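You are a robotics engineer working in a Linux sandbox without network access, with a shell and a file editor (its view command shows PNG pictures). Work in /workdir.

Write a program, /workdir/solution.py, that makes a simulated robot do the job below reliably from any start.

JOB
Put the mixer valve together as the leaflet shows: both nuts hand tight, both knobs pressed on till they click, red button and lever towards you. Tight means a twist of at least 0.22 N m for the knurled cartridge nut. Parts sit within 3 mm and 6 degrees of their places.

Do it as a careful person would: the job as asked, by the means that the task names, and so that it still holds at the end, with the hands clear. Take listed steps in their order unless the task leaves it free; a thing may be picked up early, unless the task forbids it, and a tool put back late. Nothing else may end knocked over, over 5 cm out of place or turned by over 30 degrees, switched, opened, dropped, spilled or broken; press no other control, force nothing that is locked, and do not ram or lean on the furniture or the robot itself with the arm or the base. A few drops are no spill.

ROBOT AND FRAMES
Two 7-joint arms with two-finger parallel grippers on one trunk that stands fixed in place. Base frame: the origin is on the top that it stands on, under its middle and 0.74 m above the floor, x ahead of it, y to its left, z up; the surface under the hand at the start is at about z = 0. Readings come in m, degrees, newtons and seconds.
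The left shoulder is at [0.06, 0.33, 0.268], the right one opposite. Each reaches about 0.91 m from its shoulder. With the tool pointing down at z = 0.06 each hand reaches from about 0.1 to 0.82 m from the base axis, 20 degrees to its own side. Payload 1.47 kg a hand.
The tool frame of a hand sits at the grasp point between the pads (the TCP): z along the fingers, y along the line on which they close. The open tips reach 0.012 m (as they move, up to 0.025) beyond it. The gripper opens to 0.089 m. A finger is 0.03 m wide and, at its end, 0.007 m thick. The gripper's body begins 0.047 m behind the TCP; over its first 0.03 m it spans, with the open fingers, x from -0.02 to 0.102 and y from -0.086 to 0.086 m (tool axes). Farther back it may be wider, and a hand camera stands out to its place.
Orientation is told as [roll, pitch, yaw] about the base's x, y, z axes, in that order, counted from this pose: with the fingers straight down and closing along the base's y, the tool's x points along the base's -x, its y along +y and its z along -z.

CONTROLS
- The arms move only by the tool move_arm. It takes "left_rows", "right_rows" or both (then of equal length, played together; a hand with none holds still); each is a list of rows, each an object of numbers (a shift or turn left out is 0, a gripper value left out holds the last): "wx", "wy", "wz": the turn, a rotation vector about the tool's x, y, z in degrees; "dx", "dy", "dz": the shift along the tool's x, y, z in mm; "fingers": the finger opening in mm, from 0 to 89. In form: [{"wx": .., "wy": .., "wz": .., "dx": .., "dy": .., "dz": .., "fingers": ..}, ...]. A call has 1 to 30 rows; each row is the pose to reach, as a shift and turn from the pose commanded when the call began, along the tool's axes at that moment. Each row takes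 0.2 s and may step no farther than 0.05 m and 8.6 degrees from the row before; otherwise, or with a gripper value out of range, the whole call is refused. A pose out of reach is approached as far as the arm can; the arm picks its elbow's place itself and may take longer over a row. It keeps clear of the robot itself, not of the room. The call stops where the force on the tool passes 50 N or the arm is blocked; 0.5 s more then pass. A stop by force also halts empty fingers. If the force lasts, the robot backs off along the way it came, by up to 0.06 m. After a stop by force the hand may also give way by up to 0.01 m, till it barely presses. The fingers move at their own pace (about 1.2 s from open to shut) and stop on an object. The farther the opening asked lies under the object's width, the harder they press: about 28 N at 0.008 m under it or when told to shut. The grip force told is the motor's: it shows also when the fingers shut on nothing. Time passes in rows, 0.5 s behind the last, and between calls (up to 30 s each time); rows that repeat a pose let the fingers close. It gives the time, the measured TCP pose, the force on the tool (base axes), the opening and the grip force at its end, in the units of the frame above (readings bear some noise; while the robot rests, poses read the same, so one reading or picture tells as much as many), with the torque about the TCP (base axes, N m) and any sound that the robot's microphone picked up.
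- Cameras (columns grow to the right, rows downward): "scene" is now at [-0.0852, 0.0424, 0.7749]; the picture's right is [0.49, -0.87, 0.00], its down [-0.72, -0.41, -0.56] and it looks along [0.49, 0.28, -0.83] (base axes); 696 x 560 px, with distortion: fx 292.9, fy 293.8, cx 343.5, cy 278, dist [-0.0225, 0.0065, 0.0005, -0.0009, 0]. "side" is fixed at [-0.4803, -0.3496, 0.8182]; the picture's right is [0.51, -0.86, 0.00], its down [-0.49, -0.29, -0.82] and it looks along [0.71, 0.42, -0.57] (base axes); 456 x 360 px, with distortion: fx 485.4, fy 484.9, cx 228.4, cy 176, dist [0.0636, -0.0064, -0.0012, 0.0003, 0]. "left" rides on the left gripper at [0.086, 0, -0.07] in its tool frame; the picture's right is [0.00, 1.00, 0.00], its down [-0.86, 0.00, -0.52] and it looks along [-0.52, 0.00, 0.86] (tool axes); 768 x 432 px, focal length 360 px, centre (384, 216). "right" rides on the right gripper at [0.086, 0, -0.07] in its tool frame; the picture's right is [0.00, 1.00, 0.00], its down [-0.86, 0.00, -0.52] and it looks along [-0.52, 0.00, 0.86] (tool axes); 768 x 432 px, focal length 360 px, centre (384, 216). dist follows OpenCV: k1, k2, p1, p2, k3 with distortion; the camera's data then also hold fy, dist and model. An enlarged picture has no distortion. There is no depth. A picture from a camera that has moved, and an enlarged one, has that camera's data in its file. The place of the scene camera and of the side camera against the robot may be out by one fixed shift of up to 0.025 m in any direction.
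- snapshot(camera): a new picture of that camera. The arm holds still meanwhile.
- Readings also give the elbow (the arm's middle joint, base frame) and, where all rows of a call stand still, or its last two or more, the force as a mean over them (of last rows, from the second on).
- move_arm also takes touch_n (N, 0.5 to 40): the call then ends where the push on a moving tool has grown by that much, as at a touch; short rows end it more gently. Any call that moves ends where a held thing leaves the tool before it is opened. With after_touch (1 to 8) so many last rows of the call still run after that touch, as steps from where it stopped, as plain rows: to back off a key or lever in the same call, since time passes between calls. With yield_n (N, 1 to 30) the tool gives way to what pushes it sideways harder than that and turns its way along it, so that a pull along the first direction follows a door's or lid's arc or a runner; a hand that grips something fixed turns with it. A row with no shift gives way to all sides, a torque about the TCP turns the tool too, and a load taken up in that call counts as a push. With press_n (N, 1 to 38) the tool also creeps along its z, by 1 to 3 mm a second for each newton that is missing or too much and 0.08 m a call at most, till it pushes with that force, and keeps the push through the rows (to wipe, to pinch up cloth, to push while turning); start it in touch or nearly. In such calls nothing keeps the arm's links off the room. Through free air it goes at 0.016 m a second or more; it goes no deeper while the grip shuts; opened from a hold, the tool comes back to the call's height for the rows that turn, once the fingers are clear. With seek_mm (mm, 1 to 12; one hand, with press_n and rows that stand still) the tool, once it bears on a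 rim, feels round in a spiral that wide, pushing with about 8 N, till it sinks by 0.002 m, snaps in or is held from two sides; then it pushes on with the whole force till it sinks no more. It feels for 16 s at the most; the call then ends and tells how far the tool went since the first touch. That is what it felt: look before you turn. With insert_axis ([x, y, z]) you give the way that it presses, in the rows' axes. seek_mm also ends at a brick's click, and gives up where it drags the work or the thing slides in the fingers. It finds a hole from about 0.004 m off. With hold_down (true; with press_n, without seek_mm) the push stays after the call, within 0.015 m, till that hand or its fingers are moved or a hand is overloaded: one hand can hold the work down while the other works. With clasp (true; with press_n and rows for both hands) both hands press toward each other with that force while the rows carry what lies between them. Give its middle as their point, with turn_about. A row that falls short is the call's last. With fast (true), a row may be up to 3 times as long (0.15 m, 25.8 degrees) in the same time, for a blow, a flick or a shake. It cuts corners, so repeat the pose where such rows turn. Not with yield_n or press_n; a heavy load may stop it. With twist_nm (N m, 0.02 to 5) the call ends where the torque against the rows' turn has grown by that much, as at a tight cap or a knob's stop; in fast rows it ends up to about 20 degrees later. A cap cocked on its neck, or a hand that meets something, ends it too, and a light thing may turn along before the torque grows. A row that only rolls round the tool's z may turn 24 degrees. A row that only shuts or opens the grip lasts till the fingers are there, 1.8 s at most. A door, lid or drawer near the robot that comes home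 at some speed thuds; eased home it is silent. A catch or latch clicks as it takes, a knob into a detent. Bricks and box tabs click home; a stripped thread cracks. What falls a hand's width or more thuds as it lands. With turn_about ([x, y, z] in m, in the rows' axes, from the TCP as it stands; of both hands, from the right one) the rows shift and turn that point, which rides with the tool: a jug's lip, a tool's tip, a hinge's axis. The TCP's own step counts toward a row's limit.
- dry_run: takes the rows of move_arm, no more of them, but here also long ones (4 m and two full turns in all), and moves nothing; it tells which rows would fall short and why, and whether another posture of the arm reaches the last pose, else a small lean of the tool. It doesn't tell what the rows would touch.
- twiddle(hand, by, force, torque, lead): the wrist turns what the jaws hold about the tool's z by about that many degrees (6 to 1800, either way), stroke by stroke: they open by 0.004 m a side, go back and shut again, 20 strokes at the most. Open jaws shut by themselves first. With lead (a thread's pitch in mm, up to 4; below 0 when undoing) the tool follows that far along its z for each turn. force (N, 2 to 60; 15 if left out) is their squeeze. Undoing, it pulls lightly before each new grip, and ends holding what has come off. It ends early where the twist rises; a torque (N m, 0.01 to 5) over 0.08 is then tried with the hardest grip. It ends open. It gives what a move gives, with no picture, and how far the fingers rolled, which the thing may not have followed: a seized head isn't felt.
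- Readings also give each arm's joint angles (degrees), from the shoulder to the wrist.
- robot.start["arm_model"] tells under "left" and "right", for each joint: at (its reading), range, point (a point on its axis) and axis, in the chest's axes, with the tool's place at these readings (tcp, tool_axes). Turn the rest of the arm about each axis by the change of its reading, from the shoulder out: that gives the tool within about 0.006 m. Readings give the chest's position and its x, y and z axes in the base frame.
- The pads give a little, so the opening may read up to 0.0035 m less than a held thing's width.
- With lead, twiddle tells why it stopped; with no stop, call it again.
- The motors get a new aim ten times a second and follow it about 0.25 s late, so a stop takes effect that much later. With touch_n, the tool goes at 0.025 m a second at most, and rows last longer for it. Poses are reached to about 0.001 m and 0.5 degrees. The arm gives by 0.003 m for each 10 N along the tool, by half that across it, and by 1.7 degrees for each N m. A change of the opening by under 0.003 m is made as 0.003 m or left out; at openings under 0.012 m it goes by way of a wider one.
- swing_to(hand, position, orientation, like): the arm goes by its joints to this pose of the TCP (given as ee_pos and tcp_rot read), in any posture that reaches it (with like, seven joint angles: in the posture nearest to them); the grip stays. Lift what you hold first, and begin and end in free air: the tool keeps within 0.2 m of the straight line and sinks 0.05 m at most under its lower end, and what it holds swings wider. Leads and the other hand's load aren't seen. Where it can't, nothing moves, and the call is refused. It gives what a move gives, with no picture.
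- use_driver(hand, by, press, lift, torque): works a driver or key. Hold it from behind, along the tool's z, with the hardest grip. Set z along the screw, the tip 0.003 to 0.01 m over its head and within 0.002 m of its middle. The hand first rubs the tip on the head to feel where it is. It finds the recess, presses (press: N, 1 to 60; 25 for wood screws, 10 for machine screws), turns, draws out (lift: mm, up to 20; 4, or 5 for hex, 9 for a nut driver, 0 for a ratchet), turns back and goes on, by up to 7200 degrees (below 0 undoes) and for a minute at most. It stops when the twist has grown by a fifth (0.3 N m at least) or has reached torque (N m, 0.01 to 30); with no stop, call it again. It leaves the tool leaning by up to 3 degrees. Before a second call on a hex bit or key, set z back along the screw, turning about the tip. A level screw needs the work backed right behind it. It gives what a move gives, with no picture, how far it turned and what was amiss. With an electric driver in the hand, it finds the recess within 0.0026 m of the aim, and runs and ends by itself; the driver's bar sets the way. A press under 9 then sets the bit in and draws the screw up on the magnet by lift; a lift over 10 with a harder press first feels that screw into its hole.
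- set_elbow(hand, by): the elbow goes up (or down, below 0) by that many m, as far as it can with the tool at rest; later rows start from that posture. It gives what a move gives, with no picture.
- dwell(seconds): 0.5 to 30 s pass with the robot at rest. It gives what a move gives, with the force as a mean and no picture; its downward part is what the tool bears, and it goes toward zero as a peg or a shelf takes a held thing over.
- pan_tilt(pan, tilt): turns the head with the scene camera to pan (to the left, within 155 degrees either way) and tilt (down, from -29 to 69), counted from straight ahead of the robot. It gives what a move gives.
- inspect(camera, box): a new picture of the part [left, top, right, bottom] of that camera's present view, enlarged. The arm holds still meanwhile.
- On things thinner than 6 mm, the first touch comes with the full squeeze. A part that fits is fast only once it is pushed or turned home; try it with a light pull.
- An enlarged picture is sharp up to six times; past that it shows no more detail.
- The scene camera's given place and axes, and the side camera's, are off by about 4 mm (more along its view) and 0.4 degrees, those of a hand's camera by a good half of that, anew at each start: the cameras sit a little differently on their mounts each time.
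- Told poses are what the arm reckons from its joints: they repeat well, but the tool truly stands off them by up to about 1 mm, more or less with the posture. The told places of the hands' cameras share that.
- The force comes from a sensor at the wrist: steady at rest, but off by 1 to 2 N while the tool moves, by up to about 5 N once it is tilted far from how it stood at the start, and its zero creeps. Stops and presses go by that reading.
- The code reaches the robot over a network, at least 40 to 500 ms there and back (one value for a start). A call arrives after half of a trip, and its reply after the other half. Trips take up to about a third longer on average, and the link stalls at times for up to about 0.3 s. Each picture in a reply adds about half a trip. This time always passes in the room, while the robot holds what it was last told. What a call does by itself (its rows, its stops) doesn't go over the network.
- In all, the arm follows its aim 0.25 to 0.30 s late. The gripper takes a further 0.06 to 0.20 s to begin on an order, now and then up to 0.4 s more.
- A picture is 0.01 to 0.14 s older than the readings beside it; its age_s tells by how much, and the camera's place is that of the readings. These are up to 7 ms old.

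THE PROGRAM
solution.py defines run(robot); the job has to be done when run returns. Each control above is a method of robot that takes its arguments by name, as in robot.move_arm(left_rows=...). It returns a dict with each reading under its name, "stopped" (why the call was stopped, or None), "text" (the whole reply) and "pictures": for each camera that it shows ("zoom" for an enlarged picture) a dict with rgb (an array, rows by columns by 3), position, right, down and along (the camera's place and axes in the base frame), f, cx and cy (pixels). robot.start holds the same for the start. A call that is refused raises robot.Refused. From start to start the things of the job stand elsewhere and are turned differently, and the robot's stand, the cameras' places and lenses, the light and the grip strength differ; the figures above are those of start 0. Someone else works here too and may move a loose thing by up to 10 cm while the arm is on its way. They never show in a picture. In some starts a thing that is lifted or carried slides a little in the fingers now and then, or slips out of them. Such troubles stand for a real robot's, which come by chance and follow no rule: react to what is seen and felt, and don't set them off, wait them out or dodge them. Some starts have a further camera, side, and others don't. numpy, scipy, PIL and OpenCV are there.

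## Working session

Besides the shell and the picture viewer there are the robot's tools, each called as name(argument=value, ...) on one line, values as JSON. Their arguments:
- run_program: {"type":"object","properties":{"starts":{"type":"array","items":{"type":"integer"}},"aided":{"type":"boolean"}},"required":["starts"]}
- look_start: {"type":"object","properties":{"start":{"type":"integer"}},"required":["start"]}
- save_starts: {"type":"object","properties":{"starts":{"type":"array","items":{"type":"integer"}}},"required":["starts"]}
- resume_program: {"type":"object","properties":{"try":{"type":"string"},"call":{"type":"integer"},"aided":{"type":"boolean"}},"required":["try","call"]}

Start 0 reads:
time: 0.0
left_ee_pos: [0.3895, 0.5084, 0.3385]
left_tcp_rot: [0.0, 0.0, -0.1]
left_contact_force: [0.0, 0.0, 0.0]
left_moment: [0.0, 0.0, 0.0]
left_width: 0.0888
left_gripper_force: 0.0
left_joint angles: [-58.8, -22.6, 24.5, 118.8, 9.3, 82.0, 142.6]
left_elbow: [0.043, 0.2601, 0.557]
right_ee_pos: [0.3883, 0.0494, 0.351]
right_tcp_rot: [0.0, 0.0, 0.0]
right_contact_force: [0.0, 0.0, 0.0]
right_moment: [0.0, 0.0, 0.0]
right_width: 0.0888
right_gripper_force: 0.2
right_joint angles: [44.9, 4.9, 4.4, 90.9, -0.4, 84.2, -130.6]
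right_elbow: [0.1119, -0.2731, 0.555]
chest position: [0.0, 0.0, 0.2681]
chest axes: [[1.0, -0.0002, 0.0], [0.0002, 1.0, 0.0], [0.0, 0.0, 1.0]]
head pan, tilt: [29.6, 55.8]
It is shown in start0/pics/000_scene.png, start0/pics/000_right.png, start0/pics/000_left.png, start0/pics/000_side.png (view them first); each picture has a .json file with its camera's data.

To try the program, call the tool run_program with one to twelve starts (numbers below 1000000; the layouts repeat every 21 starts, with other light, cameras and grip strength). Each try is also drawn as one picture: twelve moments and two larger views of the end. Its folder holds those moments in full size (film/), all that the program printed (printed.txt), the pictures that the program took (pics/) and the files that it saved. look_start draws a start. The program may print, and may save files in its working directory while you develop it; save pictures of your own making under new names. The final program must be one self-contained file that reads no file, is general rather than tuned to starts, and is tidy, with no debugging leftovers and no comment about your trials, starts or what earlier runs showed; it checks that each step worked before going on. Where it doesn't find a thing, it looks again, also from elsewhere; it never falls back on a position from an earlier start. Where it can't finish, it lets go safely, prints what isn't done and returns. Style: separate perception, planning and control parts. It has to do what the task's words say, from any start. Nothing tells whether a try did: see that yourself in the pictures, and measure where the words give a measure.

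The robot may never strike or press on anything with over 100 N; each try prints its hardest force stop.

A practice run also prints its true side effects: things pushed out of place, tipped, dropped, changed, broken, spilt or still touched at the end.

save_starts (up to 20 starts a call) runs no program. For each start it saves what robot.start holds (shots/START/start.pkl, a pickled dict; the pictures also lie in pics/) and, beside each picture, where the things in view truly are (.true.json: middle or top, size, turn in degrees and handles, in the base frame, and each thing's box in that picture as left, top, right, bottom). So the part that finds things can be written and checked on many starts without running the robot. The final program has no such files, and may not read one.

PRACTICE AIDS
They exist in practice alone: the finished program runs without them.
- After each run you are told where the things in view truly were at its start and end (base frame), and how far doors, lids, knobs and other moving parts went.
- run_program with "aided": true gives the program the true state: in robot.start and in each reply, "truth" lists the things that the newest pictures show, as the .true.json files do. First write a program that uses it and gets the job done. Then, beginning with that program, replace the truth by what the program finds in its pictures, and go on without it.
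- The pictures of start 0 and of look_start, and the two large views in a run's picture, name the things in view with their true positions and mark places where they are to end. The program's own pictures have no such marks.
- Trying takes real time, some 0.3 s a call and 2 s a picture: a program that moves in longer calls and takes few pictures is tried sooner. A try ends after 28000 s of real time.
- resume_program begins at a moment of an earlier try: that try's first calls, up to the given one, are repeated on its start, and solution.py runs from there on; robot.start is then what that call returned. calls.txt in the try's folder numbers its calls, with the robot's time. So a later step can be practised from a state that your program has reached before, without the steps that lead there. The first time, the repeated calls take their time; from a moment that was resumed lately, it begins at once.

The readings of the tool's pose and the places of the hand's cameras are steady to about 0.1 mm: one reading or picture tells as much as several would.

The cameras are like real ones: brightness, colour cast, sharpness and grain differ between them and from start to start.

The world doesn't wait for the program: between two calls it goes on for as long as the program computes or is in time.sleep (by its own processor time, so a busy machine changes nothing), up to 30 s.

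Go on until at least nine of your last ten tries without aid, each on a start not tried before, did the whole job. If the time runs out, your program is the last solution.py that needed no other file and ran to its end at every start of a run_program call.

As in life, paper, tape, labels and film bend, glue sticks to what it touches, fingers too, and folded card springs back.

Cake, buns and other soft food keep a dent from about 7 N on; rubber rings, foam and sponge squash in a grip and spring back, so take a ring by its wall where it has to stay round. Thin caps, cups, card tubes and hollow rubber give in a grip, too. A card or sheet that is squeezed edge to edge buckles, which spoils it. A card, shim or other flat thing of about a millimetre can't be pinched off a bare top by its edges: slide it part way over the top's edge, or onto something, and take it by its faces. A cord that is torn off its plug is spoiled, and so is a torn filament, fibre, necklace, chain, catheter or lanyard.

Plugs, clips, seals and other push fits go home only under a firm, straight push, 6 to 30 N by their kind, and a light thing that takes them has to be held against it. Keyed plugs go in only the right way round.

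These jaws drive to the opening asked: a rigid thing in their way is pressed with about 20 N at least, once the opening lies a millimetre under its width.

```bash
cd /workdir; ls -laR . | head -60; cat start0/pics/*.json; python3 -V; nproc; free -g
```

```text
.:
total 16
drwxr-xr-x  4 agent agent 4096 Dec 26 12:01 .
drwxr-xr-x 22 root  root  4096 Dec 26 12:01 ..
drwxr-xr-x  2 agent agent 4096 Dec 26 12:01 pics
drwxr-xr-x  3 agent agent 4096 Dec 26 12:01 start0

./pics:
total 8
drwxr-xr-x 2 agent agent 4096 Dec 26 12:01 .
drwxr-xr-x 4 agent agent 4096 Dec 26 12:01 ..

./start0:
total 12
drwxr-xr-x 3 agent agent 4096 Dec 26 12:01 .
drwxr-xr-x 4 agent agent 4096 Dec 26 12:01 ..
drwxr-xr-x 2 agent agent 4096 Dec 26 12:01 pics

./start0/pics:
total 1760
drwxr-xr-x 2 agent agent   4096 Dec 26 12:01 .
drwxr-xr-x 3 agent agent   4096 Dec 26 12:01 ..
-rw-r--r-- 1 agent agent    197 Jan  1  1970 000_left.json
-rw-r--r-- 1 agent agent 483886 Jan  1  1970 000_left.png
-rw-r--r-- 1 agent agent    196 Jan  1  1970 000_right.json
-rw-r--r-- 1 agent agent 435363 Jan  1  1970 000_right.png
-rw-r--r-- 1 agent agent    275 Jan  1  1970 000_scene.json
-rw-r--r-- 1 agent agent 591617 Jan  1  1970 000_scene.png
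-rw-r--r-- 1 agent agent    276 Jan  1  1970 000_side.json
-rw-r--r-- 1 agent agent 257644 Jan  1  1970 000_side.png
{"position": [0.3055, 0.5083, 0.4078], "right": [0.0015, 1.0, -0.0002], "down": [0.8561, -0.0012, 0.5168], "along": [0.5168, -0.0009, -0.8561], "f": 360.0, "cx": 384.0, "cy": 216.0, "age_s": 0.017}{"position": [0.3016, 0.0484, 0.4213], "right": [-0.0002, 1.0, -0.001], "down": [0.8567, 0.0007, 0.5158], "along": [0.5158, -0.0007, -0.8567], "f": 360.0, "cx": 384.0, "cy": 216.0, "age_s": 0.029}{"position": [-0.0852, 0.0424, 0.7749], "right": [0.4934, -0.8698, 0.0], "down": [-0.7194, -0.408, -0.5622], "along": [0.489, 0.2773, -0.827], "f": 292.9, "cx": 343.5, "cy": 278.0, "fy": 293.8, "dist": [-0.0225, 0.0065, 0.0005, -0.0009, 0], "model": "radial", "age_s": 0.033}{"position": [-0.4803, -0.3496, 0.8182], "right": [0.5111, -0.8595, 0.0], "down": [-0.4873, -0.2898, -0.8237], "along": [0.708, 0.421, -0.567], "f": 485.4, "cx": 228.4, "cy": 176.0, "fy": 484.9, "dist": [0.0636, -0.0064, -0.0012, 0.0003, 0], "model": "radial", "age_s": 0.058}Python 3.13.15
2
               total        used        free      shared  buff/cache   available
Mem:               3           0           3           0           0           3
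Swap:              0           0           0
```

View /workdir/start0/pics/000_scene.png

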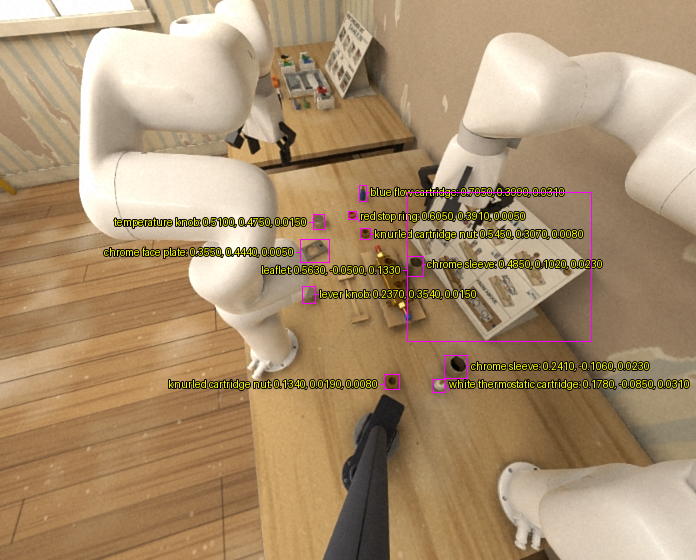

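View /workdir/start0/pics/000_right.png

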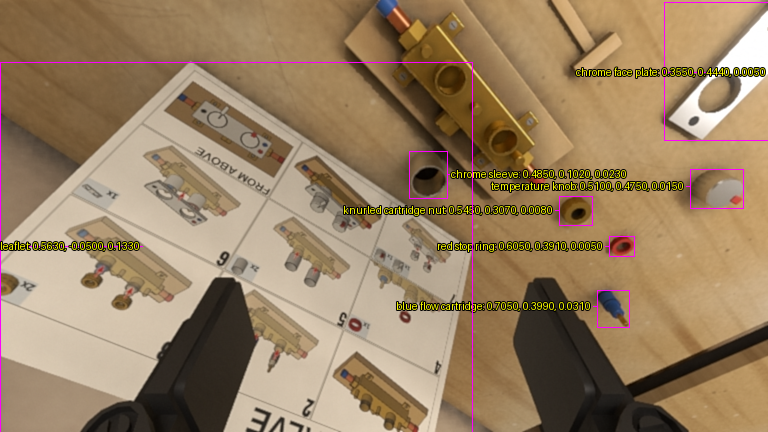

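View /workdir/start0/pics/000_left.png

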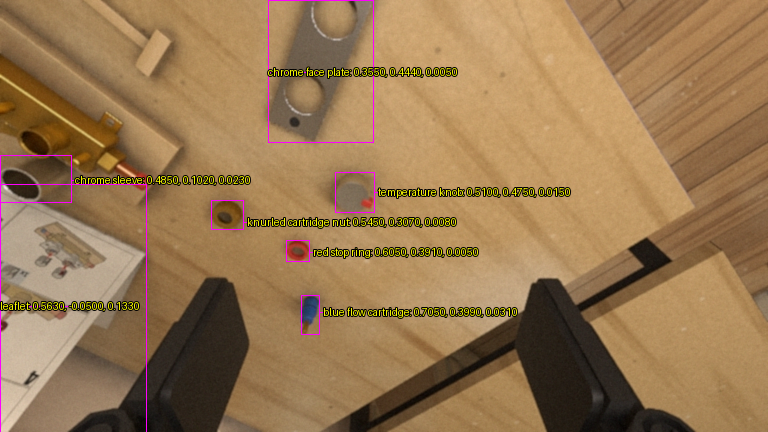

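View /workdir/start0/pics/000_side.png

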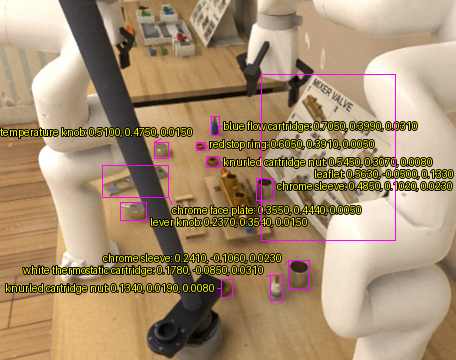

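save_starts(starts=[0,1,2,3,4,5,6,7,8,9,10,11,12,13,14,15,16,17,18,19])

```text
shots/0: start.pkl, pics/000_scene.true.json, pics/000_right.true.json, pics/000_left.true.json, pics/000_side.true.json
shots/1: start.pkl, pics/000_scene.true.json, pics/000_right.true.json, pics/000_left.true.json, pics/000_side.true.json
shots/2: start.pkl, pics/000_scene.true.json, pics/000_right.true.json, pics/000_left.true.json, pics/000_side.true.json
shots/3: start.pkl, pics/000_scene.true.json, pics/000_right.true.json, pics/000_left.true.json, pics/000_side.true.json
shots/4: start.pkl, pics/000_scene.true.json, pics/000_right.true.json, pics/000_left.true.json, pics/000_side.true.json
shots/5: start.pkl, pics/000_scene.true.json, pics/000_right.true.json, pics/000_left.true.json, pics/000_side.true.json
shots/6: start.pkl, pics/000_scene.true.json, pics/000_right.true.json, pics/000_left.true.json, pics/000_side.true.json
shots/7: start.pkl, pics/000_scene.true.json, pics/000_right.true.json, pics/000_left.true.json, pics/000_side.true.json
shots/8: start.pkl, pics/000_scene.true.json, pics/000_right.true.json, pics/000_left.true.json, pics/000_side.true.json
shots/9: start.pkl, pics/000_scene.true.json, pics/000_right.true.json, pics/000_left.true.json, pics/000_side.true.json
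shots/10: start.pkl, pics/000_scene.true.json, pics/000_right.true.json, pics/000_left.true.json, pics/000_side.true.json
shots/11: start.pkl, pics/000_scene.true.json, pics/000_right.true.json, pics/000_left.true.json, pics/000_side.true.json
shots/12: start.pkl, pics/000_scene.true.json, pics/000_right.true.json, pics/000_left.true.json, pics/000_side.true.json
shots/13: start.pkl, pics/000_scene.true.json, pics/000_right.true.json, pics/000_left.true.json, pics/000_side.true.json
shots/14: start.pkl, pics/000_scene.true.json, pics/000_right.true.json, pics/000_left.true.json, pics/000_side.true.json
shots/15: start.pkl, pics/000_scene.true.json, pics/000_right.true.json, pics/000_left.true.json, pics/000_side.true.json
shots/16: start.pkl, pics/000_scene.true.json, pics/000_right.true.json, pics/000_left.true.json, pics/000_side.true.json
shots/17: start.pkl, pics/000_scene.true.json, pics/000_right.true.json, pics/000_left.true.json, pics/000_side.true.json
shots/18: start.pkl, pics/000_scene.true.json, pics/000_right.true.json, pics/000_left.true.json, pics/000_side.true.json
shots/19: start.pkl, pics/000_scene.true.json, pics/000_right.true.json, pics/000_left.true.json, pics/000_side.true.json
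```

```bash
cd /workdir; ls -R shots | head -40; cat shots/0/pics/*scene.true.json
```

```text
shots:
0
1
10
11
12
13
14
15
16
17
18
19
2
3
4
5
6
7
8
9

shots/0:
pics
start.pkl

shots/0/pics:
000_left.json
000_left.png
000_left.true.json
000_right.json
000_right.png
000_right.true.json
000_scene.json
000_scene.png
000_scene.true.json
000_side.json
000_side.png
000_side.true.json

{"time_s": 0.0, "things": [{"name": "white thermostatic cartridge", "centre": [0.178, -0.085, 0.031], "size": [0.024, 0.024, 0.063], "yaw": 144.0, "tilt": 0, "foot_top_z": [0.0, 0.063], "box": [432, 379, 445, 392]}, {"name": "chrome sleeve", "centre": [0.485, 0.102, 0.023], "size": [0.042, 0.042, 0.045], "yaw": -135.0, "tilt": 0, "foot_top_z": [0.0, 0.045], "box": [407, 256, 423, 276]}, {"name": "blue flow cartridge", "centre": [0.705, 0.399, 0.031], "size": [0.024, 0.024, 0.063], "yaw": 117.0, "tilt": 0, "foot_top_z": [0.0, 0.063], "box": [359, 185, 366, 201]}, {"name": "chrome sleeve", "centre": [0.241, -0.106, 0.023], "size": [0.042, 0.042, 0.045], "yaw": -159.0, "tilt": 0, "foot_top_z": [0.0, 0.045], "box": [444, 355, 467, 378]}, {"name": "red stop ring", "centre": [0.605, 0.391, 0.005], "size": [0.03, 0.03, 0.009], "yaw": -111.0, "tilt": 0, "foot_top_z": [0.0, 0.009], "box": [348, 211, 356, 219]}, {"name": "chrome face plate", "centre": [0.355, 0.444, 0.005], "size": [0.176, 0.056, 0.009], "yaw": -26.0, "tilt": 0, "foot_top_z": [0.0, 0.009], "box": [300, 239, 329, 262]}, {"name": "knurled cartridge nut", "centre": [0.545, 0.307, 0.008], "size": [0.036, 0.036, 0.016], "yaw": -95.0, "tilt": 0, "foot_top_z": [0.0, 0.016], "box": [360, 228, 370, 239]}, {"name": "temperature knob", "centre": [0.51, 0.475, 0.015], "size": [0.042, 0.047, 0.03], "yaw": 154.0, "tilt": 0, "foot_top_z": [0.0, 0.031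], "box": [313, 214, 324, 229]}, {"name": "knurled cartridge nut", "centre": [0.134, 0.019, 0.008], "size": [0.036, 0.036, 0.016], "yaw": 37.0, "tilt": 0, "foot_top_z": [0.0, 0.016], "box": [384, 374, 399, 389]}, {"name": "lever knob", "centre": [0.237, 0.354, 0.015], "size": [0.042, 0.069, 0.029], "yaw": -168.0, "tilt": 0, "foot_top_z": [0.0, 0.029], "box": [302, 286, 315, 303]}, {"name": "leaflet", "centre": [0.563, -0.05, 0.133], "size": [0.42, 0.193, 0.265], "yaw": -127.0, "tilt": 0, "foot_top_z": [0.0, 0.265], "box": [407, 192, 591, 341]}]}
```

```bash
cd /workdir; python3 -c "
import pickle,json,glob
s=pickle.load(open('shots/0/start.pkl','rb'))
for k,v in s.items():
    if k=='pictures':
        for c,p in v.items(): print(c,{a:(b.shape if a=='rgb' else b) for a,b in p.items()})
    else: print(k,repr(v))
for i in range(20):
    s=pickle.load(open(f'shots/{i}/start.pkl','rb'))
    print(i,s['left_ee_pos'],s['left_tcp_rot'],s['right_ee_pos'],s['right_tcp_rot'],s['head pan, tilt'] if 'head pan, tilt' in s else '', s['pictures']['scene']['position'], s['chest position'],list(s['pictures']))
"

```

```text
stopped None
text 'time: 0.0\nleft_ee_pos: [0.3895, 0.5084, 0.3385]\nleft_tcp_rot: [0.0, 0.0, -0.1]\nleft_contact_force: [0.0, 0.0, 0.0]\nleft_moment: [0.0, 0.0, 0.0]\nleft_width: 0.0888\nleft_gripper_force: 0.0\nleft_joint angles: [-58.8, -22.6, 24.5, 118.8, 9.3, 82.0, 142.6]\nleft_elbow: [0.043, 0.2601, 0.557]\nright_ee_pos: [0.3883, 0.0494, 0.351]\nright_tcp_rot: [0.0, 0.0, 0.0]\nright_contact_force: [0.0, 0.0, 0.0]\nright_moment: [0.0, 0.0, 0.0]\nright_width: 0.0888\nright_gripper_force: 0.2\nright_joint angles: [44.9, 4.9, 4.4, 90.9, -0.4, 84.2, -130.6]\nright_elbow: [0.1119, -0.2731, 0.555]\nchest position: [0.0, 0.0, 0.2681]\nchest axes: [[1.0, -0.0002, 0.0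], [0.0002, 1.0, 0.0], [0.0, 0.0, 1.0]]\nhead pan, tilt: [29.6, 55.8]'
time 0.0
left_ee_pos [0.3895, 0.5084, 0.3385]
left_tcp_rot [0.0, 0.0, -0.1]
left_contact_force [0.0, 0.0, 0.0]
left_moment [0.0, 0.0, 0.0]
left_width 0.0888
left_gripper_force 0.0
left_joint angles [-58.8, -22.6, 24.5, 118.8, 9.3, 82.0, 142.6]
left_elbow [0.043, 0.2601, 0.557]
right_ee_pos [0.3883, 0.0494, 0.351]
right_tcp_rot [0.0, 0.0, 0.0]
right_contact_force [0.0, 0.0, 0.0]
right_moment [0.0, 0.0, 0.0]
right_width 0.0888
right_gripper_force 0.2
right_joint angles [44.9, 4.9, 4.4, 90.9, -0.4, 84.2, -130.6]
right_elbow [0.1119, -0.2731, 0.555]
chest position [0.0, 0.0, 0.2681]
chest axes [[1.0, -0.0002, 0.0], [0.0002, 1.0, 0.0], [0.0, 0.0, 1.0]]
head pan, tilt [29.6, 55.8]
scene {'position': array([-0.0852,  0.0424,  0.7749]), 'right': array([ 0.4934, -0.8698,  0.    ]), 'down': array([-0.7194, -0.408 , -0.5622]), 'along': array([ 0.489 ,  0.2773, -0.827 ]), 'f': 292.9, 'cx': 343.5, 'cy': 278.0, 'fy': 293.8, 'dist': array([-0.0225,  0.0065,  0.0005, -0.0009,  0.    ]), 'model': 'radial', 'age_s': 0.033, 'rgb': (560, 696, 3)}
right {'position': array([0.3016, 0.0484, 0.4213]), 'right': array([-2.e-04,  1.e+00, -1.e-03]), 'down': array([8.567e-01, 7.000e-04, 5.158e-01]), 'along': array([ 5.158e-01, -7.000e-04, -8.567e-01]), 'f': 360.0, 'cx': 384.0, 'cy': 216.0, 'age_s': 0.029, 'rgb': (432, 768, 3)}
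left {'position': array([0.3055, 0.5083, 0.4078]), 'right': array([ 1.5e-03,  1.0e+00, -2.0e-04]), 'down': array([ 0.8561, -0.0012,  0.5168]), 'along': array([ 0.5168, -0.0009, -0.8561]), 'f': 360.0, 'cx': 384.0, 'cy': 216.0, 'age_s': 0.017, 'rgb': (432, 768, 3)}
side {'position': array([-0.4803, -0.3496,  0.8182]), 'right': array([ 0.5111, -0.8595,  0.    ]), 'down': array([-0.4873, -0.2898, -0.8237]), 'along': array([ 0.708,  0.421, -0.567]), 'f': 485.4, 'cx': 228.4, 'cy': 176.0, 'fy': 484.9, 'dist': array([ 0.0636, -0.0064, -0.0012,  0.0003,  0.    ]), 'model': 'radial', 'age_s': 0.058, 'rgb': (360, 456, 3)}
arm_model {'left': {'at': [-58.83, -22.61, 24.48, 118.79, 9.27, 82.02, 142.59], 'range': [[-175.0, 175.0], [-116.0, 118.0], [-175.0, 175.0], [-3.0, 181.0], [-175.0, 175.0], [-95.0, 178.0], [-175.0, 175.0]], 'point': [[0.06, 0.33, 0.0], [0.06, 0.33, 0.0], [0.0017, 0.2336, 0.2705], [0.0431, 0.2601, 0.2889], [0.3289, 0.4622, 0.3174], [0.3289, 0.4622, 0.3174], [0.3894, 0.5083, 0.2205]], 'axis': [[0.0, 0.0, -1.0], [-0.8556, 0.5176, 0.0], [0.199, 0.3289, -0.9232], [-0.5807, 0.7984, 0.1593], [-0.7877, -0.6004, 0.138], [-0.6062, 0.7953, -0.0002], [-0.0008, -0.0003, 1.0]], 'slides': [False, False, False, False, False, False, False], 'tcp': [0.3895, 0.5084, 0.0707], 'tool_axes': [[-1.0, 0.0017, -0.0008], [0.0017, 1.0, 0.0003], [0.0008, 0.0003, -1.0]]}, 'right': {'at': [44.95, 4.91, 4.43, 90.92, -0.38, 84.21, -130.59], 'range': [[-175.0, 175.0], [-116.0, 118.0], [-175.0, 175.0], [-3.0, 181.0], [-175.0, 175.0], [-95.0, 178.0], [-175.0, 175.0]], 'point': [[0.06, -0.33, 0.0], [0.06, -0.33, 0.0], [0.0778, -0.3123, 0.292], [0.1118, -0.2726, 0.2875], [0.339, -0.0082, 0.3299], [0.339, -0.0082, 0.3299], [0.3885, 0.0495, 0.2329]], 'axis': [[0.0, 0.0, 1.0], [-0.7065, 0.7078, 0.0], [0.0606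, 0.0605, 0.9963], [-0.7589, 0.6512, 0.0066], [0.6474, 0.7554, -0.1013], [-0.7593, 0.6507, 0.0], [-0.0003, -0.0003, -1.0]], 'slides': [False, False, False, False, False, False, False], 'tcp': [0.3884, 0.0494, 0.0831], 'tool_axes': [[-1.0, 0.0002, 0.0003], [0.0002, 1.0, -0.0003], [-0.0003, -0.0003, -1.0]]}}
0 [0.3895, 0.5084, 0.3385] [0.0, 0.0, -0.1] [0.3883, 0.0494, 0.351] [0.0, 0.0, 0.0] [29.6, 55.8] [-0.0852  0.0424  0.7749] [0.0, 0.0, 0.2681] ['scene', 'right', 'left', 'side']
1 [0.3869, -0.06, 0.3127] [0.0, 0.0, 0.1] [0.3824, -0.4458, 0.3662] [0.0, 0.1, 0.0] [-17.9, 61.1] [-0.0857 -0.024   0.7674] [-0.0001, -0.0001, 0.2679] ['scene', 'right', 'left', 'side']
2 [0.3991, 0.4896, 0.3644] [0.0, 0.0, -0.1] [0.3901, 0.0348, 0.3558] [0.0, 0.0, 0.0] [20.9, 59.5] [-0.0848  0.0287  0.7695] [-0.0001, 0.0, 0.2679] ['scene', 'right', 'left', 'side']
3 [0.3201, 0.4776, 0.3771] [0.0, 0.0, -0.1] [0.3843, 0.0751, 0.3206] [0.0, 0.0, 0.0] [13.3, 61.3] [-0.0843  0.018   0.7671] [-0.0001, 0.0002, 0.2681] ['scene', 'right', 'left', 'side']
4 [0.4494, 0.2884, 0.2993] [0.0, 0.0, 0.0] [0.3858, -0.0671, 0.3216] [0.0, 0.0, 0.0] [3.1, 63.4] [-0.0857  0.0041  0.7642] [0.0001, -0.0, 0.268] ['scene', 'right', 'left', 'side']
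5 [0.4108, 0.426, 0.3026] [0.0, 0.1, -0.1] [0.4624, 0.0195, 0.3164] [0.0, 0.0, 0.0] [6.5, 66.3] [-0.0908  0.0078  0.7606] [0.0001, -0.0, 0.268] ['scene', 'right', 'left', 'side']
6 [0.3828, 0.3444, 0.3012] [-0.1, 0.0, 0.2] [0.5173, -0.0152, 0.3274] [-0.1, 0.0, 0.0] [10.4, 63.5] [-0.087   0.0135  0.7641] [0.0002, 0.0001, 0.2683] ['scene', 'right', 'left', 'side']
7 [0.3469, 0.5379, 0.3767] [-0.1, 0.1, -0.1] [0.3901, 0.0318, 0.3135] [0.0, 0.0, 0.0] [24.3, 59.8] [-0.087   0.0329  0.7691] [-0.0001, -0.0, 0.2679] ['scene', 'right', 'left', 'side']
8 [0.4236, 0.4618, 0.3454] [0.0, 0.0, 0.0] [0.3914, 0.011, 0.3748] [-0.1, 0.0, 0.0] [15.3, 60.0] [-0.0831  0.0211  0.7688] [-0.0001, -0.0, 0.2678] ['scene', 'right', 'left', 'side']
9 [0.372, 0.5493, 0.3764] [0.0, 0.0, -0.1] [0.3169, 0.046, 0.3767] [0.0, 0.0, 0.0] [5.9, 55.9] [-0.0746  0.0088  0.7747] [-0.0, -0.0001, 0.2682] ['scene', 'right', 'left', 'side']
10 [0.36, 0.4084, 0.315] [0.0, 0.0, 0.0] [0.462, 0.0292, 0.3261] [0.0, 0.0, 0.0] [11.6, 59.0] [-0.0804  0.0163  0.7702] [0.0001, 0.0, 0.268] ['scene', 'right', 'left', 'side']
11 [0.4342, 0.4649, 0.3439] [0.1, 0.0, 0.0] [0.3884, 0.052, 0.303] [-0.1, 0.0, 0.0] [21.7, 62.3] [-0.0892  0.0281  0.7658] [0.0, 0.0001, 0.2681] ['scene', 'right', 'left', 'side']
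12 [0.3752, 0.5196, 0.3041] [0.0, 0.0, 0.1] [0.4632, -0.0046, 0.2857] [0.0, 0.0, 0.0] [15.7, 58.5] [-0.081   0.0223  0.7709] [0.0001, 0.0, 0.2681] ['scene', 'right', 'left', 'side']
13 [0.3399, 0.5243, 0.3771] [0.0, 0.0, -0.1] [0.4601, 0.0544, 0.269] [0.0, 0.0, -0.1] [23.3, 61.5] [-0.0888  0.0306  0.7668] [0.0, 0.0, 0.2681] ['scene', 'right', 'left', 'side']
14 [0.3687, 0.4811, 0.3698] [0.0, 0.0, 0.0] [0.4617, 0.0303, 0.3404] [0.0, 0.0, 0.0] [12.5, 60.1] [-0.0823  0.0172  0.7686] [-0.0001, 0.0001, 0.2681] ['scene', 'right', 'left', 'side']
15 [0.3501, 0.508, 0.3768] [0.0, 0.0, 0.0] [0.3902, 0.0413, 0.309] [0.0, -0.1, -0.1] [23.2, 57.3] [-0.083   0.0331  0.7727] [0.0001, 0.0, 0.268] ['scene', 'right', 'left', 'side']
16 [0.4026, 0.322, 0.3426] [-0.1, -0.2, -0.1] [0.4626, 0.0144, 0.3041] [0.0, 0.0, 0.0] [17.8, 58.3] [-0.0816  0.0251  0.7713] [0.0001, -0.0001, 0.2679] ['scene', 'right', 'left', 'side']
17 [0.3652, 0.142, 0.3752] [-0.1, 0.0, 0.0] [0.3705, -0.1277, 0.321] [0.0, -0.1, -0.1] [6.5, 67.3] [-0.0924  0.0077  0.7595] [0.0001, 0.0002, 0.2679] ['scene', 'right', 'left', 'side']
18 [0.3397, 0.3157, 0.3467] [-0.1, -0.1, 0.0] [0.4991, 0.0189, 0.3161] [0.0, 0.0, 0.0] [24.9, 64.0] [-0.0934  0.0309  0.7634] [-0.0, -0.0, 0.2679] ['scene', 'right', 'left', 'side']
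19 [0.4189, 0.4851, 0.3024] [0.0, 0.0, 0.0] [0.3895, 0.0439, 0.35] [0.0, 0.0, -0.1] [16.5, 60.4] [-0.084   0.0226  0.7684] [-0.0001, 0.0001, 0.2678] ['scene', 'right', 'left', 'side']
```

```bash
cd /workdir; python3 -c "
from PIL import Image
for j in range(0,20,6):
    W=Image.new('RGB',(696*3,560*2))
    for k,i in enumerate(range(j,min(j+6,20))):
        W.paste(Image.open(f'shots/{i}/pics/000_scene.png'),((k%3)*696,(k//3)*560))
    W.save(f'/tmp/m{j}.png')
"

```

```text
(no output)
```

View /tmp/m0.png

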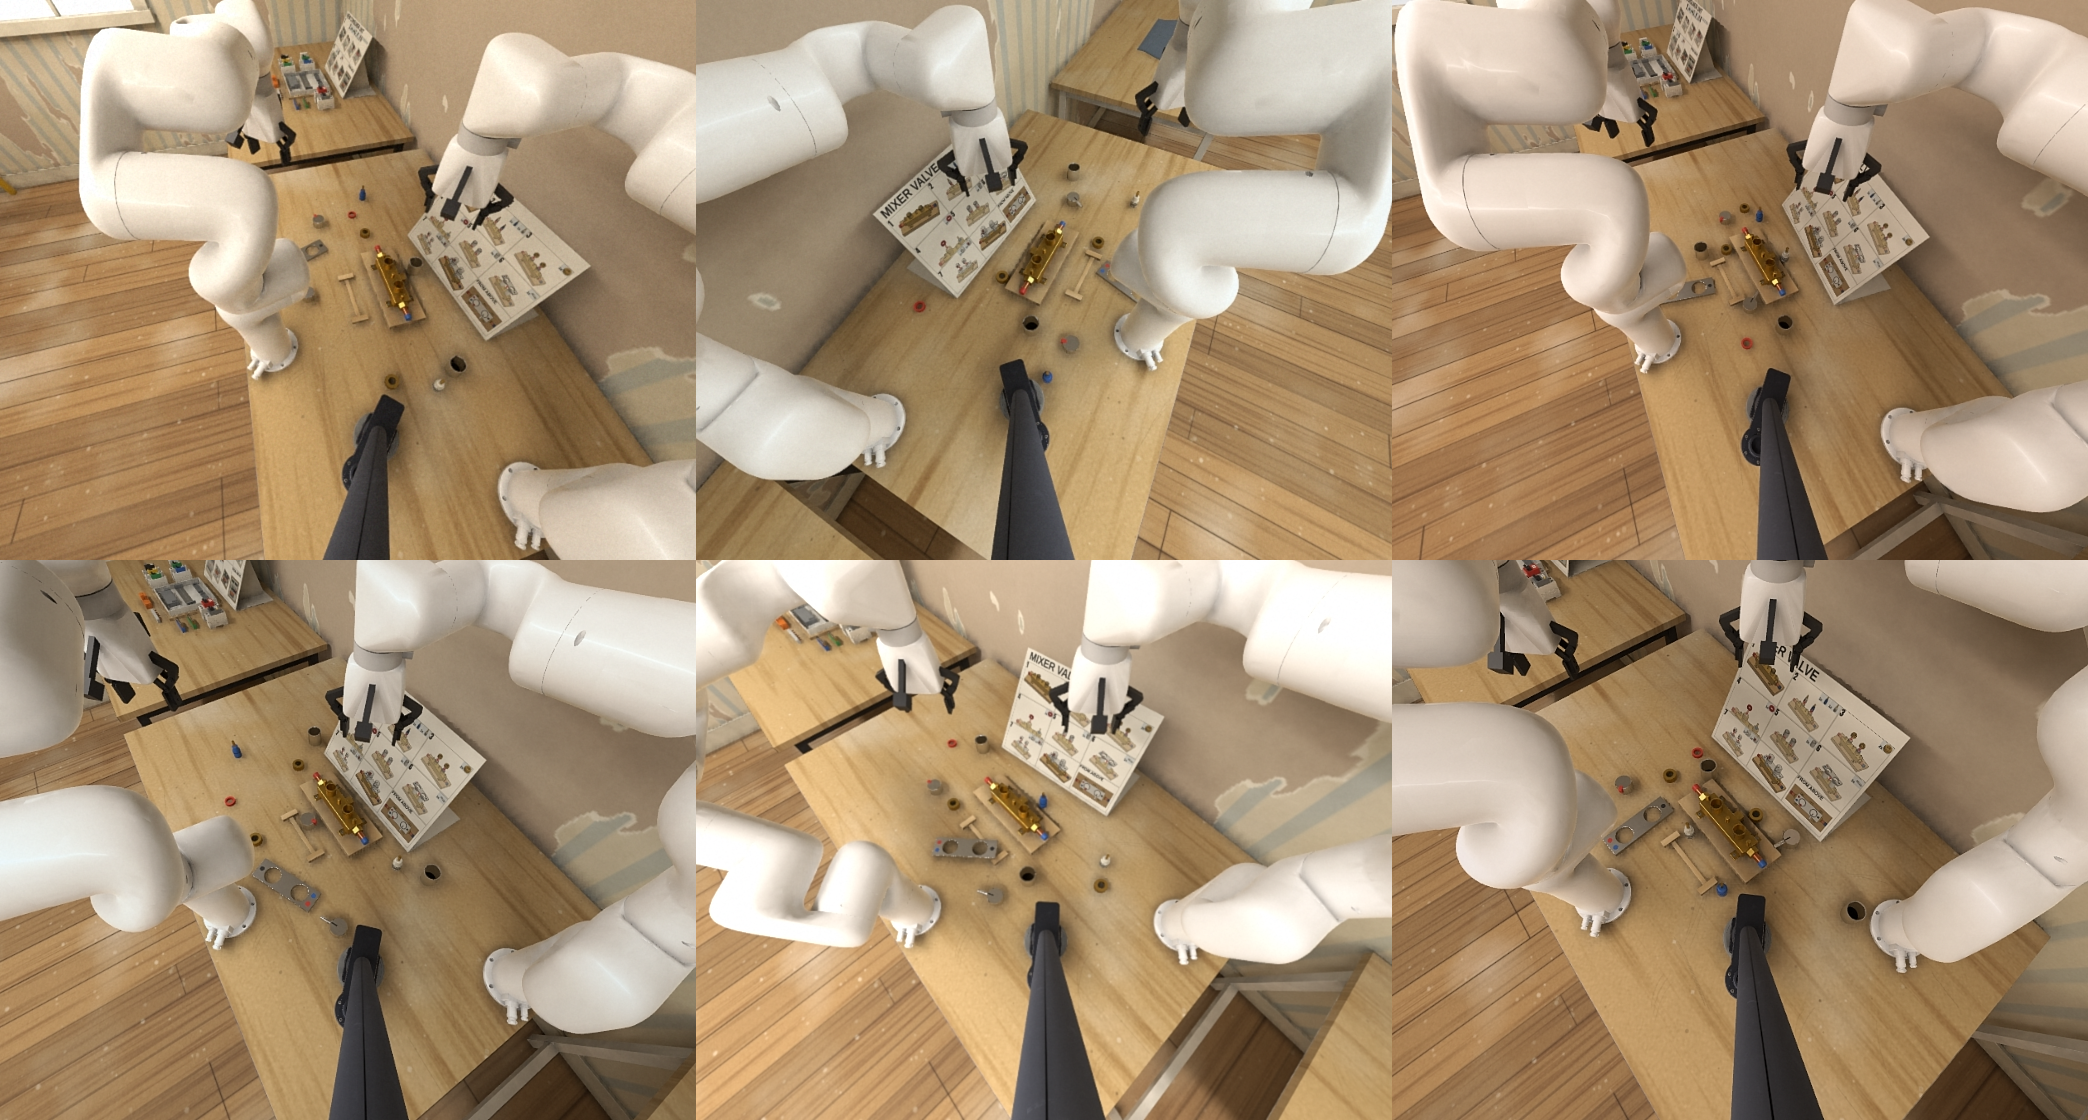

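```bash
cd /workdir; cat > /tmp/lay.py <<'E'
import pickle,json,glob
import numpy as np
for i in range(21):
    th={}
    for f in glob.glob(f'shots/{i}/pics/*.true.json'):
        for t in json.load(open(f))['things']:
            th[(t['name'],tuple(t['centre']))]=t
    print(i,len(th),' | '.join(f"{k[0].split()[-1][:4]}{k[0][0]} {k[1][0]:.2f},{k[1][1]:.2f},{t['foot_top_z'][0]:.3f},{t['yaw']:.0f}" for k,t in sorted(th.items())))
E
python3 /tmp/lay.py
cat > solution.py <<'E'
import numpy as np
def run(robot):
    r=robot.swing_to(hand='right',position=[0.25,-0.35,0.35],orientation=[0,0,0])
    print(r['text'])
    r=robot.inspect(camera='scene',box=[400,180,600,345])
    print({k:(v if k!='rgb' else v.shape) for k,v in r['pictures']['zoom'].items()})
    for b in ([440,190,540,265],[490,220,590,295],[405,220,505,295],[450,260,550,345],[360,235,440,335]):
        robot.inspect(camera='scene',box=b)
    r=robot.inspect(camera='left',box=[0,20,200,200])
    print({k:(v if k!='rgb' else v.shape) for k,v in r['pictures']['zoom'].items()})
    print(r['text'])
    r=robot.inspect(camera='left',box=[260,0,400,150])
    r=robot.inspect(camera='left',box=[320,160,400,220])
    r=robot.inspect(camera='left',box=[200,190,330,270])
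    r=robot.inspect(camera='left',box=[270,285,350,345])
E
```

```text
0 11 cartb 0.70,0.40,0.000,117 | platc 0.35,0.44,0.000,-26 | sleec 0.24,-0.11,0.000,-159 | sleec 0.48,0.10,0.000,-135 | nutk 0.13,0.02,0.000,37 | nutk 0.55,0.31,0.000,-95 | leafl 0.56,-0.05,0.000,-127 | knobl 0.24,0.35,0.000,-168 | ringr 0.60,0.39,0.000,-111 | knobt 0.51,0.47,0.000,154 | cartw 0.18,-0.09,0.000,144
1 11 cartb 0.03,-0.07,0.000,-73 | platc 0.20,-0.37,0.000,-151 | sleec 0.17,-0.07,0.000,-110 | sleec 0.66,-0.38,0.000,143 | nutk 0.34,-0.04,0.000,8 | nutk 0.36,-0.35,0.000,-97 | leafl 0.52,0.00,0.000,-49 | knobl 0.53,-0.34,0.000,-75 | ringr 0.32,0.20,0.000,-31 | knobt 0.09,-0.15,0.000,144 | cartw 0.47,-0.52,0.000,147
2 11 cartb 0.57,0.21,0.000,-122 | platc 0.22,0.33,0.000,-57 | sleec 0.22,0.02,0.000,-15 | sleec 0.36,0.34,0.000,27 | nutk 0.41,0.27,0.000,157 | nutk 0.60,0.28,0.000,-178 | leafl 0.56,-0.05,0.000,-143 | knobl 0.26,0.13,0.000,82 | ringr 0.14,0.10,0.000,35 | knobt 0.53,0.32,0.000,-107 | cartw 0.44,0.08,0.000,-45
3 11 cartb 0.53,0.51,0.000,-17 | platc 0.15,0.22,0.000,70 | sleec 0.25,-0.13,0.000,-19 | sleec 0.65,0.28,0.000,-125 | nutk 0.26,0.34,0.000,95 | nutk 0.54,0.30,0.000,80 | leafl 0.53,0.02,0.000,-133 | knobl 0.08,0.08,0.000,163 | ringr 0.36,0.46,0.000,32 | knobt 0.34,0.21,0.000,-10 | cartw 0.27,-0.04,0.000,-121
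4 11 cartb 0.39,0.03,0.000,-41 | platc 0.23,0.23,0.000,-91 | sleec 0.16,0.05,0.000,27 | sleec 0.60,0.24,0.000,133 | nutk 0.15,-0.14,0.000,56 | nutk 0.38,0.29,0.000,-115 | leafl 0.56,-0.05,0.000,-126 | knobl 0.10,0.14,0.000,164 | ringr 0.62,0.34,0.000,157 | knobt 0.43,0.36,0.000,148 | cartw 0.21,-0.15,0.000,-20
5 11 cartb 0.10,0.07,0.000,156 | platc 0.24,0.29,0.000,-41 | sleec 0.08,-0.22,0.000,-83 | sleec 0.41,0.14,0.000,-8 | nutk 0.30,0.01,0.000,91 | nutk 0.39,0.24,0.000,-122 | leafl 0.46,-0.07,0.000,-133 | knobl 0.23,-0.07,0.000,-144 | ringr 0.47,0.18,0.000,64 | knobt 0.34,0.35,0.000,-93 | cartw 0.23,0.16,0.000,-136
6 11 cartb 0.39,0.27,0.000,130 | platc 0.24,0.31,0.000,50 | sleec 0.10,-0.02,0.000,-18 | sleec 0.45,0.30,0.000,78 | nutk 0.27,-0.15,0.000,-110 | nutk 0.55,0.28,0.000,44 | leafl 0.58,0.03,0.000,-122 | knobl 0.20,0.16,0.000,47 | ringr 0.54,0.36,0.000,110 | knobt 0.39,0.42,0.000,-147 | cartw 0.25,-0.01,0.000,112
7 11 cartb 0.41,0.47,0.000,144 | platc 0.31,0.39,0.000,-38 | sleec 0.12,0.20,0.000,-7 | sleec 0.61,0.30,0.000,126 | nutk 0.12,0.06,0.000,168 | nutk 0.58,0.24,0.000,-126 | leafl 0.59,0.02,0.000,-141 | knobl 0.16,-0.03,0.000,-52 | ringr 0.40,0.26,0.000,-97 | knobt 0.68,0.38,0.000,-111 | cartw 0.21,0.27,0.000,86
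8 11 cartb 0.47,0.39,0.000,-142 | platc 0.27,0.35,0.000,17 | sleec 0.41,0.04,0.000,122 | sleec 0.50,0.31,0.000,-79 | nutk 0.09,-0.06,0.000,-169 | nutk 0.66,0.22,0.000,-133 | leafl 0.55,-0.04,0.000,-134 | knobl 0.20,0.01,0.000,-44 | ringr 0.76,0.27,0.000,83 | knobt 0.59,0.33,0.000,-133 | cartw 0.15,0.26,0.000,-141
9 11 cartb 0.70,0.26,0.000,-32 | platc 0.31,0.31,0.000,-157 | sleec 0.26,-0.04,0.000,123 | sleec 0.59,0.28,0.000,-100 | nutk 0.21,0.21,0.000,-83 | nutk 0.48,0.38,0.000,127 | leafl 0.56,-0.03,0.000,-136 | knobl 0.34,-0.22,0.000,106 | ringr 0.59,0.45,0.000,147 | knobt 0.53,0.15,0.000,-8 | cartw 0.23,0.13,0.000,-66
10 11 cartb 0.46,0.33,0.000,102 | platc 0.29,0.33,0.000,-56 | sleec 0.22,0.25,0.000,51 | sleec 0.59,0.28,0.000,110 | nutk 0.23,0.04,0.000,-95 | nutk 0.50,0.38,0.000,-70 | leafl 0.47,-0.09,0.000,-116 | knobl 0.17,-0.08,0.000,101 | ringr 0.64,0.40,0.000,119 | knobt 0.70,0.28,0.000,-40 | cartw 0.16,0.11,0.000,-11
11 11 cartb 0.31,0.54,0.000,115 | platc 0.26,0.17,0.012,-90 | sleec 0.28,0.41,0.000,-114 | sleec 0.42,-0.17,0.000,-4 | nutk 0.21,-0.10,0.000,-135 | nutk 0.39,0.45,0.000,77 | leafl 0.62,0.21,0.000,-96 | knobl 0.42,0.00,0.000,-1 | ringr 0.20,0.34,0.000,80 | knobt 0.16,0.21,0.000,-80 | cartw 0.19,0.02,0.000,-81
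12 11 cartb 0.58,0.29,0.000,7 | platc 0.24,0.22,0.000,-45 | sleec 0.15,0.03,0.000,68 | sleec 0.67,0.29,0.000,-113 | nutk 0.26,-0.06,0.000,-113 | nutk 0.41,0.32,0.000,173 | leafl 0.55,0.01,0.000,-130 | knobl 0.21,0.13,0.000,45 | ringr 0.29,0.33,0.000,140 | knobt 0.57,0.39,0.000,-42 | cartw 0.25,0.04,0.000,-48
13 11 cartb 0.48,0.14,0.000,-172 | platc 0.29,0.45,0.000,-162 | sleec 0.14,-0.03,0.000,-65 | sleec 0.36,0.33,0.000,178 | nutk 0.09,0.09,0.000,-110 | nutk 0.17,0.27,0.000,87 | leafl 0.49,-0.05,0.000,-136 | knobl 0.23,0.01,0.000,93 | ringr 0.22,0.15,0.000,56 | knobt 0.52,0.38,0.000,116 | cartw 0.14,0.14,0.000,130
14 11 cartb 0.44,0.31,0.000,-90 | platc 0.20,0.17,0.000,-71 | sleec 0.11,0.02,0.000,-138 | sleec 0.60,0.45,0.000,-109 | nutk 0.17,-0.18,0.000,-129 | nutk 0.47,0.35,0.000,37 | leafl 0.57,-0.06,0.000,-131 | knobl 0.33,-0.06,0.000,-16 | ringr 0.35,0.33,0.000,127 | knobt 0.52,0.27,0.000,-68 | cartw 0.48,0.09,0.000,-130
15 10 cartb 0.32,0.34,0.000,67 | platc 0.21,0.34,0.009,138 | sleec 0.34,-0.03,0.000,-7 | sleec 0.52,0.34,0.000,-179 | nutk 0.21,0.21,0.000,-10 | nutk 0.56,0.21,0.000,6 | leafl 0.55,-0.06,0.000,-138 | knobl 0.23,-0.02,0.000,-85 | knobt 0.69,0.29,0.000,140 | cartw 0.22,0.08,0.000,157
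16 11 cartb 0.50,0.15,0.000,-65 | platc 0.37,0.35,0.000,162 | sleec 0.34,-0.14,0.000,64 | sleec 0.34,0.21,0.000,-15 | nutk 0.24,0.11,0.000,118 | nutk 0.50,0.28,0.000,178 | leafl 0.62,0.01,0.000,-132 | knobl 0.22,0.00,0.000,76 | ringr 0.64,0.30,0.000,-101 | knobt 0.58,0.34,0.000,-10 | cartw 0.34,-0.02,0.000,-137
17 11 cartb 0.37,0.27,0.000,-76 | platc 0.17,0.20,0.000,53 | sleec 0.30,0.00,0.000,144 | sleec 0.42,0.29,0.000,45 | nutk 0.11,-0.04,0.000,179 | nutk 0.22,-0.20,0.000,175 | leafl 0.49,-0.05,0.000,-127 | knobl -0.04,0.09,0.000,-38 | ringr 0.44,0.14,0.000,122 | knobt 0.53,0.28,0.000,-90 | cartw 0.11,-0.14,0.000,18
18 11 cartb 0.32,0.03,0.000,159 | platc 0.39,0.34,0.000,-23 | sleec 0.08,0.21,0.000,70 | sleec 0.54,0.35,0.000,122 | nutk 0.11,-0.15,0.000,53 | nutk 0.62,0.34,0.000,80 | leafl 0.50,-0.06,0.000,-141 | knobl 0.13,-0.01,0.000,114 | ringr 0.24,0.30,0.000,130 | knobt 0.44,0.14,0.000,167 | cartw 0.26,0.18,0.000,0
19 11 cartb 0.47,0.11,0.000,-160 | platc 0.20,0.07,0.000,116 | sleec 0.12,0.01,0.000,55 | sleec 0.54,0.28,0.000,38 | nutk 0.21,0.24,0.000,-133 | nutk 0.62,0.37,0.000,-36 | leafl 0.63,0.04,0.000,-133 | knobl 0.29,-0.16,0.000,-122 | ringr 0.45,0.33,0.000,-180 | knobt 0.40,0.37,0.000,-147 | cartw 0.34,0.18,0.000,165
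20 0 
```

run_program(starts=[0], aided=true)

```text
start 0: the program ran to its end; ended at 3 s after 12 calls; force stops 0; side effects: none; picture: runs/002_start0/film.png
truly, at the start (base frame, m): white thermostatic cartridge middle [0.178, -0.085, 0.031], turned 144.0 degrees; chrome sleeve middle [0.485, 0.102, 0.023], turned -135.0 degrees; blue flow cartridge middle [0.705, 0.399, 0.031], turned 117.0 degrees; chrome sleeve middle [0.241, -0.106, 0.023], turned -159.0 degrees; red stop ring middle [0.605, 0.391, 0.005], turned -111.0 degrees; chrome face plate middle [0.355, 0.444, 0.005], turned -26.0 degrees; knurled cartridge nut middle [0.545, 0.307, 0.008], turned -95.0 degrees; temperature knob middle [0.51, 0.475, 0.015], turned 154.0 degrees; knurled cartridge nut middle [0.134, 0.019, 0.008], turned 37.0 degrees; lever knob middle [0.237, 0.354, 0.015], turned -168.0 degrees; leaflet middle [0.563, -0.05, 0.133], turned -127.0 degrees
truly, at the end (base frame, m): white thermostatic cartridge middle [0.178, -0.085, 0.031], turned 144.0 degrees; chrome sleeve middle [0.485, 0.102, 0.023], turned -135.0 degrees; blue flow cartridge middle [0.705, 0.399, 0.031], turned 117.0 degrees; chrome sleeve middle [0.241, -0.106, 0.023], turned -159.0 degrees; red stop ring middle [0.605, 0.391, 0.005], turned -111.0 degrees; chrome face plate middle [0.355, 0.444, 0.005], turned -26.0 degrees; knurled cartridge nut middle [0.545, 0.307, 0.008], turned -95.0 degrees; temperature knob middle [0.51, 0.475, 0.015], turned 154.0 degrees; knurled cartridge nut middle [0.134, 0.019, 0.008], turned 37.0 degrees; lever knob middle [0.237, 0.354, 0.015], turned -168.0 degrees
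time: 2.2
left_ee_pos: [0.3896, 0.5083, 0.3385]
left_tcp_rot: [0.0, 0.0, -0.1]
left_contact_force: [0.0, 0.2, 0.0]
left_moment: [-0.03, 0.0, 0.0]
left_width: 0.0888
left_gripper_force: 0.0
left_joint angles: [-58.8, -22.6, 24.5, 118.8, 9.3, 82.0, 142.6]
left_elbow: [0.043, 0.2601, 0.557]
right_ee_pos: [0.2496, -0.3501, 0.3499]
right_tcp_rot: [-0.1, -0.1, 0.0]
right_contact_force: [-0.2, -0.2, 0.2]
right_moment: [0.02, -0.02, 0.01]
right_width: 0.0888
right_gripper_force: 0.1
right_joint angles: [53.1, -68.3, -24.0, 136.5, -23.7, 108.5, -144.1]
right_elbow: [-0.076, -0.5471, 0.4211]
chest position: [0.0, 0.0, 0.2681]
chest axes: [[1.0, 0.0, 0.0], [0.0, 1.0, 0.0], [0.0, 0.0, 1.0]]
head pan, tilt: [29.6, 55.8]
{'position': array([-0.0852,  0.0424,  0.7749]), 'right': array([ 0.4935, -0.8698,  0.    ]), 'down': array([-0.7193, -0.4081, -0.5621]), 'along': array([ 0.4889,  0.2774, -0.827 ]), 'f': 984.3, 'cx': -186.1, 'cy': 334.3, 'age_s': 0.023, 'rgb': (562, 696, 3)}
{'position': array([0.3055, 0.5083, 0.4077]), 'right': array([ 1.5e-03,  1.0e+00, -1.0e-04]), 'down': array([ 0.8561, -0.0012,  0.5168]), 'along': array([ 5.168e-01, -8.000e-04, -8.561e-01]), 'f': 864.1, 'cx': 921.6, 'cy': 470.4, 'age_s': 0.038, 'rgb': (432, 768, 3)}
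2.40 times; it has an f, cx and cy of its own
```

```bash
cd /workdir; ls -R runs | head -60; cat runs/002_start0/calls.txt
```

```text
runs:
002_start0

runs/002_start0:
calls.txt
film
film.png
pics
printed.txt
solution.py

runs/002_start0/film:
00_0s.png
01_0s.png
02_0s.png
03_0s.png
04_0s.png
05_0s.png
06_3s.png
07_3s.png
08_3s.png
09_3s.png
10_3s.png
11_3s.png

runs/002_start0/pics:
000_left.json
000_left.png
000_right.json
000_right.png
000_scene.json
000_scene.png
000_side.json
000_side.png
002_zoom.json
002_zoom.png
003_zoom.json
003_zoom.png
004_zoom.json
004_zoom.png
005_zoom.json
005_zoom.png
006_zoom.json
006_zoom.png
007_zoom.json
007_zoom.png
008_zoom.json
008_zoom.png
009_zoom.json
009_zoom.png
010_zoom.json
010_zoom.png
011_zoom.json
011_zoom.png
012_zoom.json
012_zoom.png
1 2.2 s swing_to
2 2.3 s inspect
3 2.4 s inspect
4 2.5 s inspect
5 2.6 s inspect
6 2.7 s inspect
7 2.8 s inspect
8 2.9 s inspect
9 3.0 s inspect
10 3.1 s inspect
11 3.2 s inspect
12 3.3 s inspect
```

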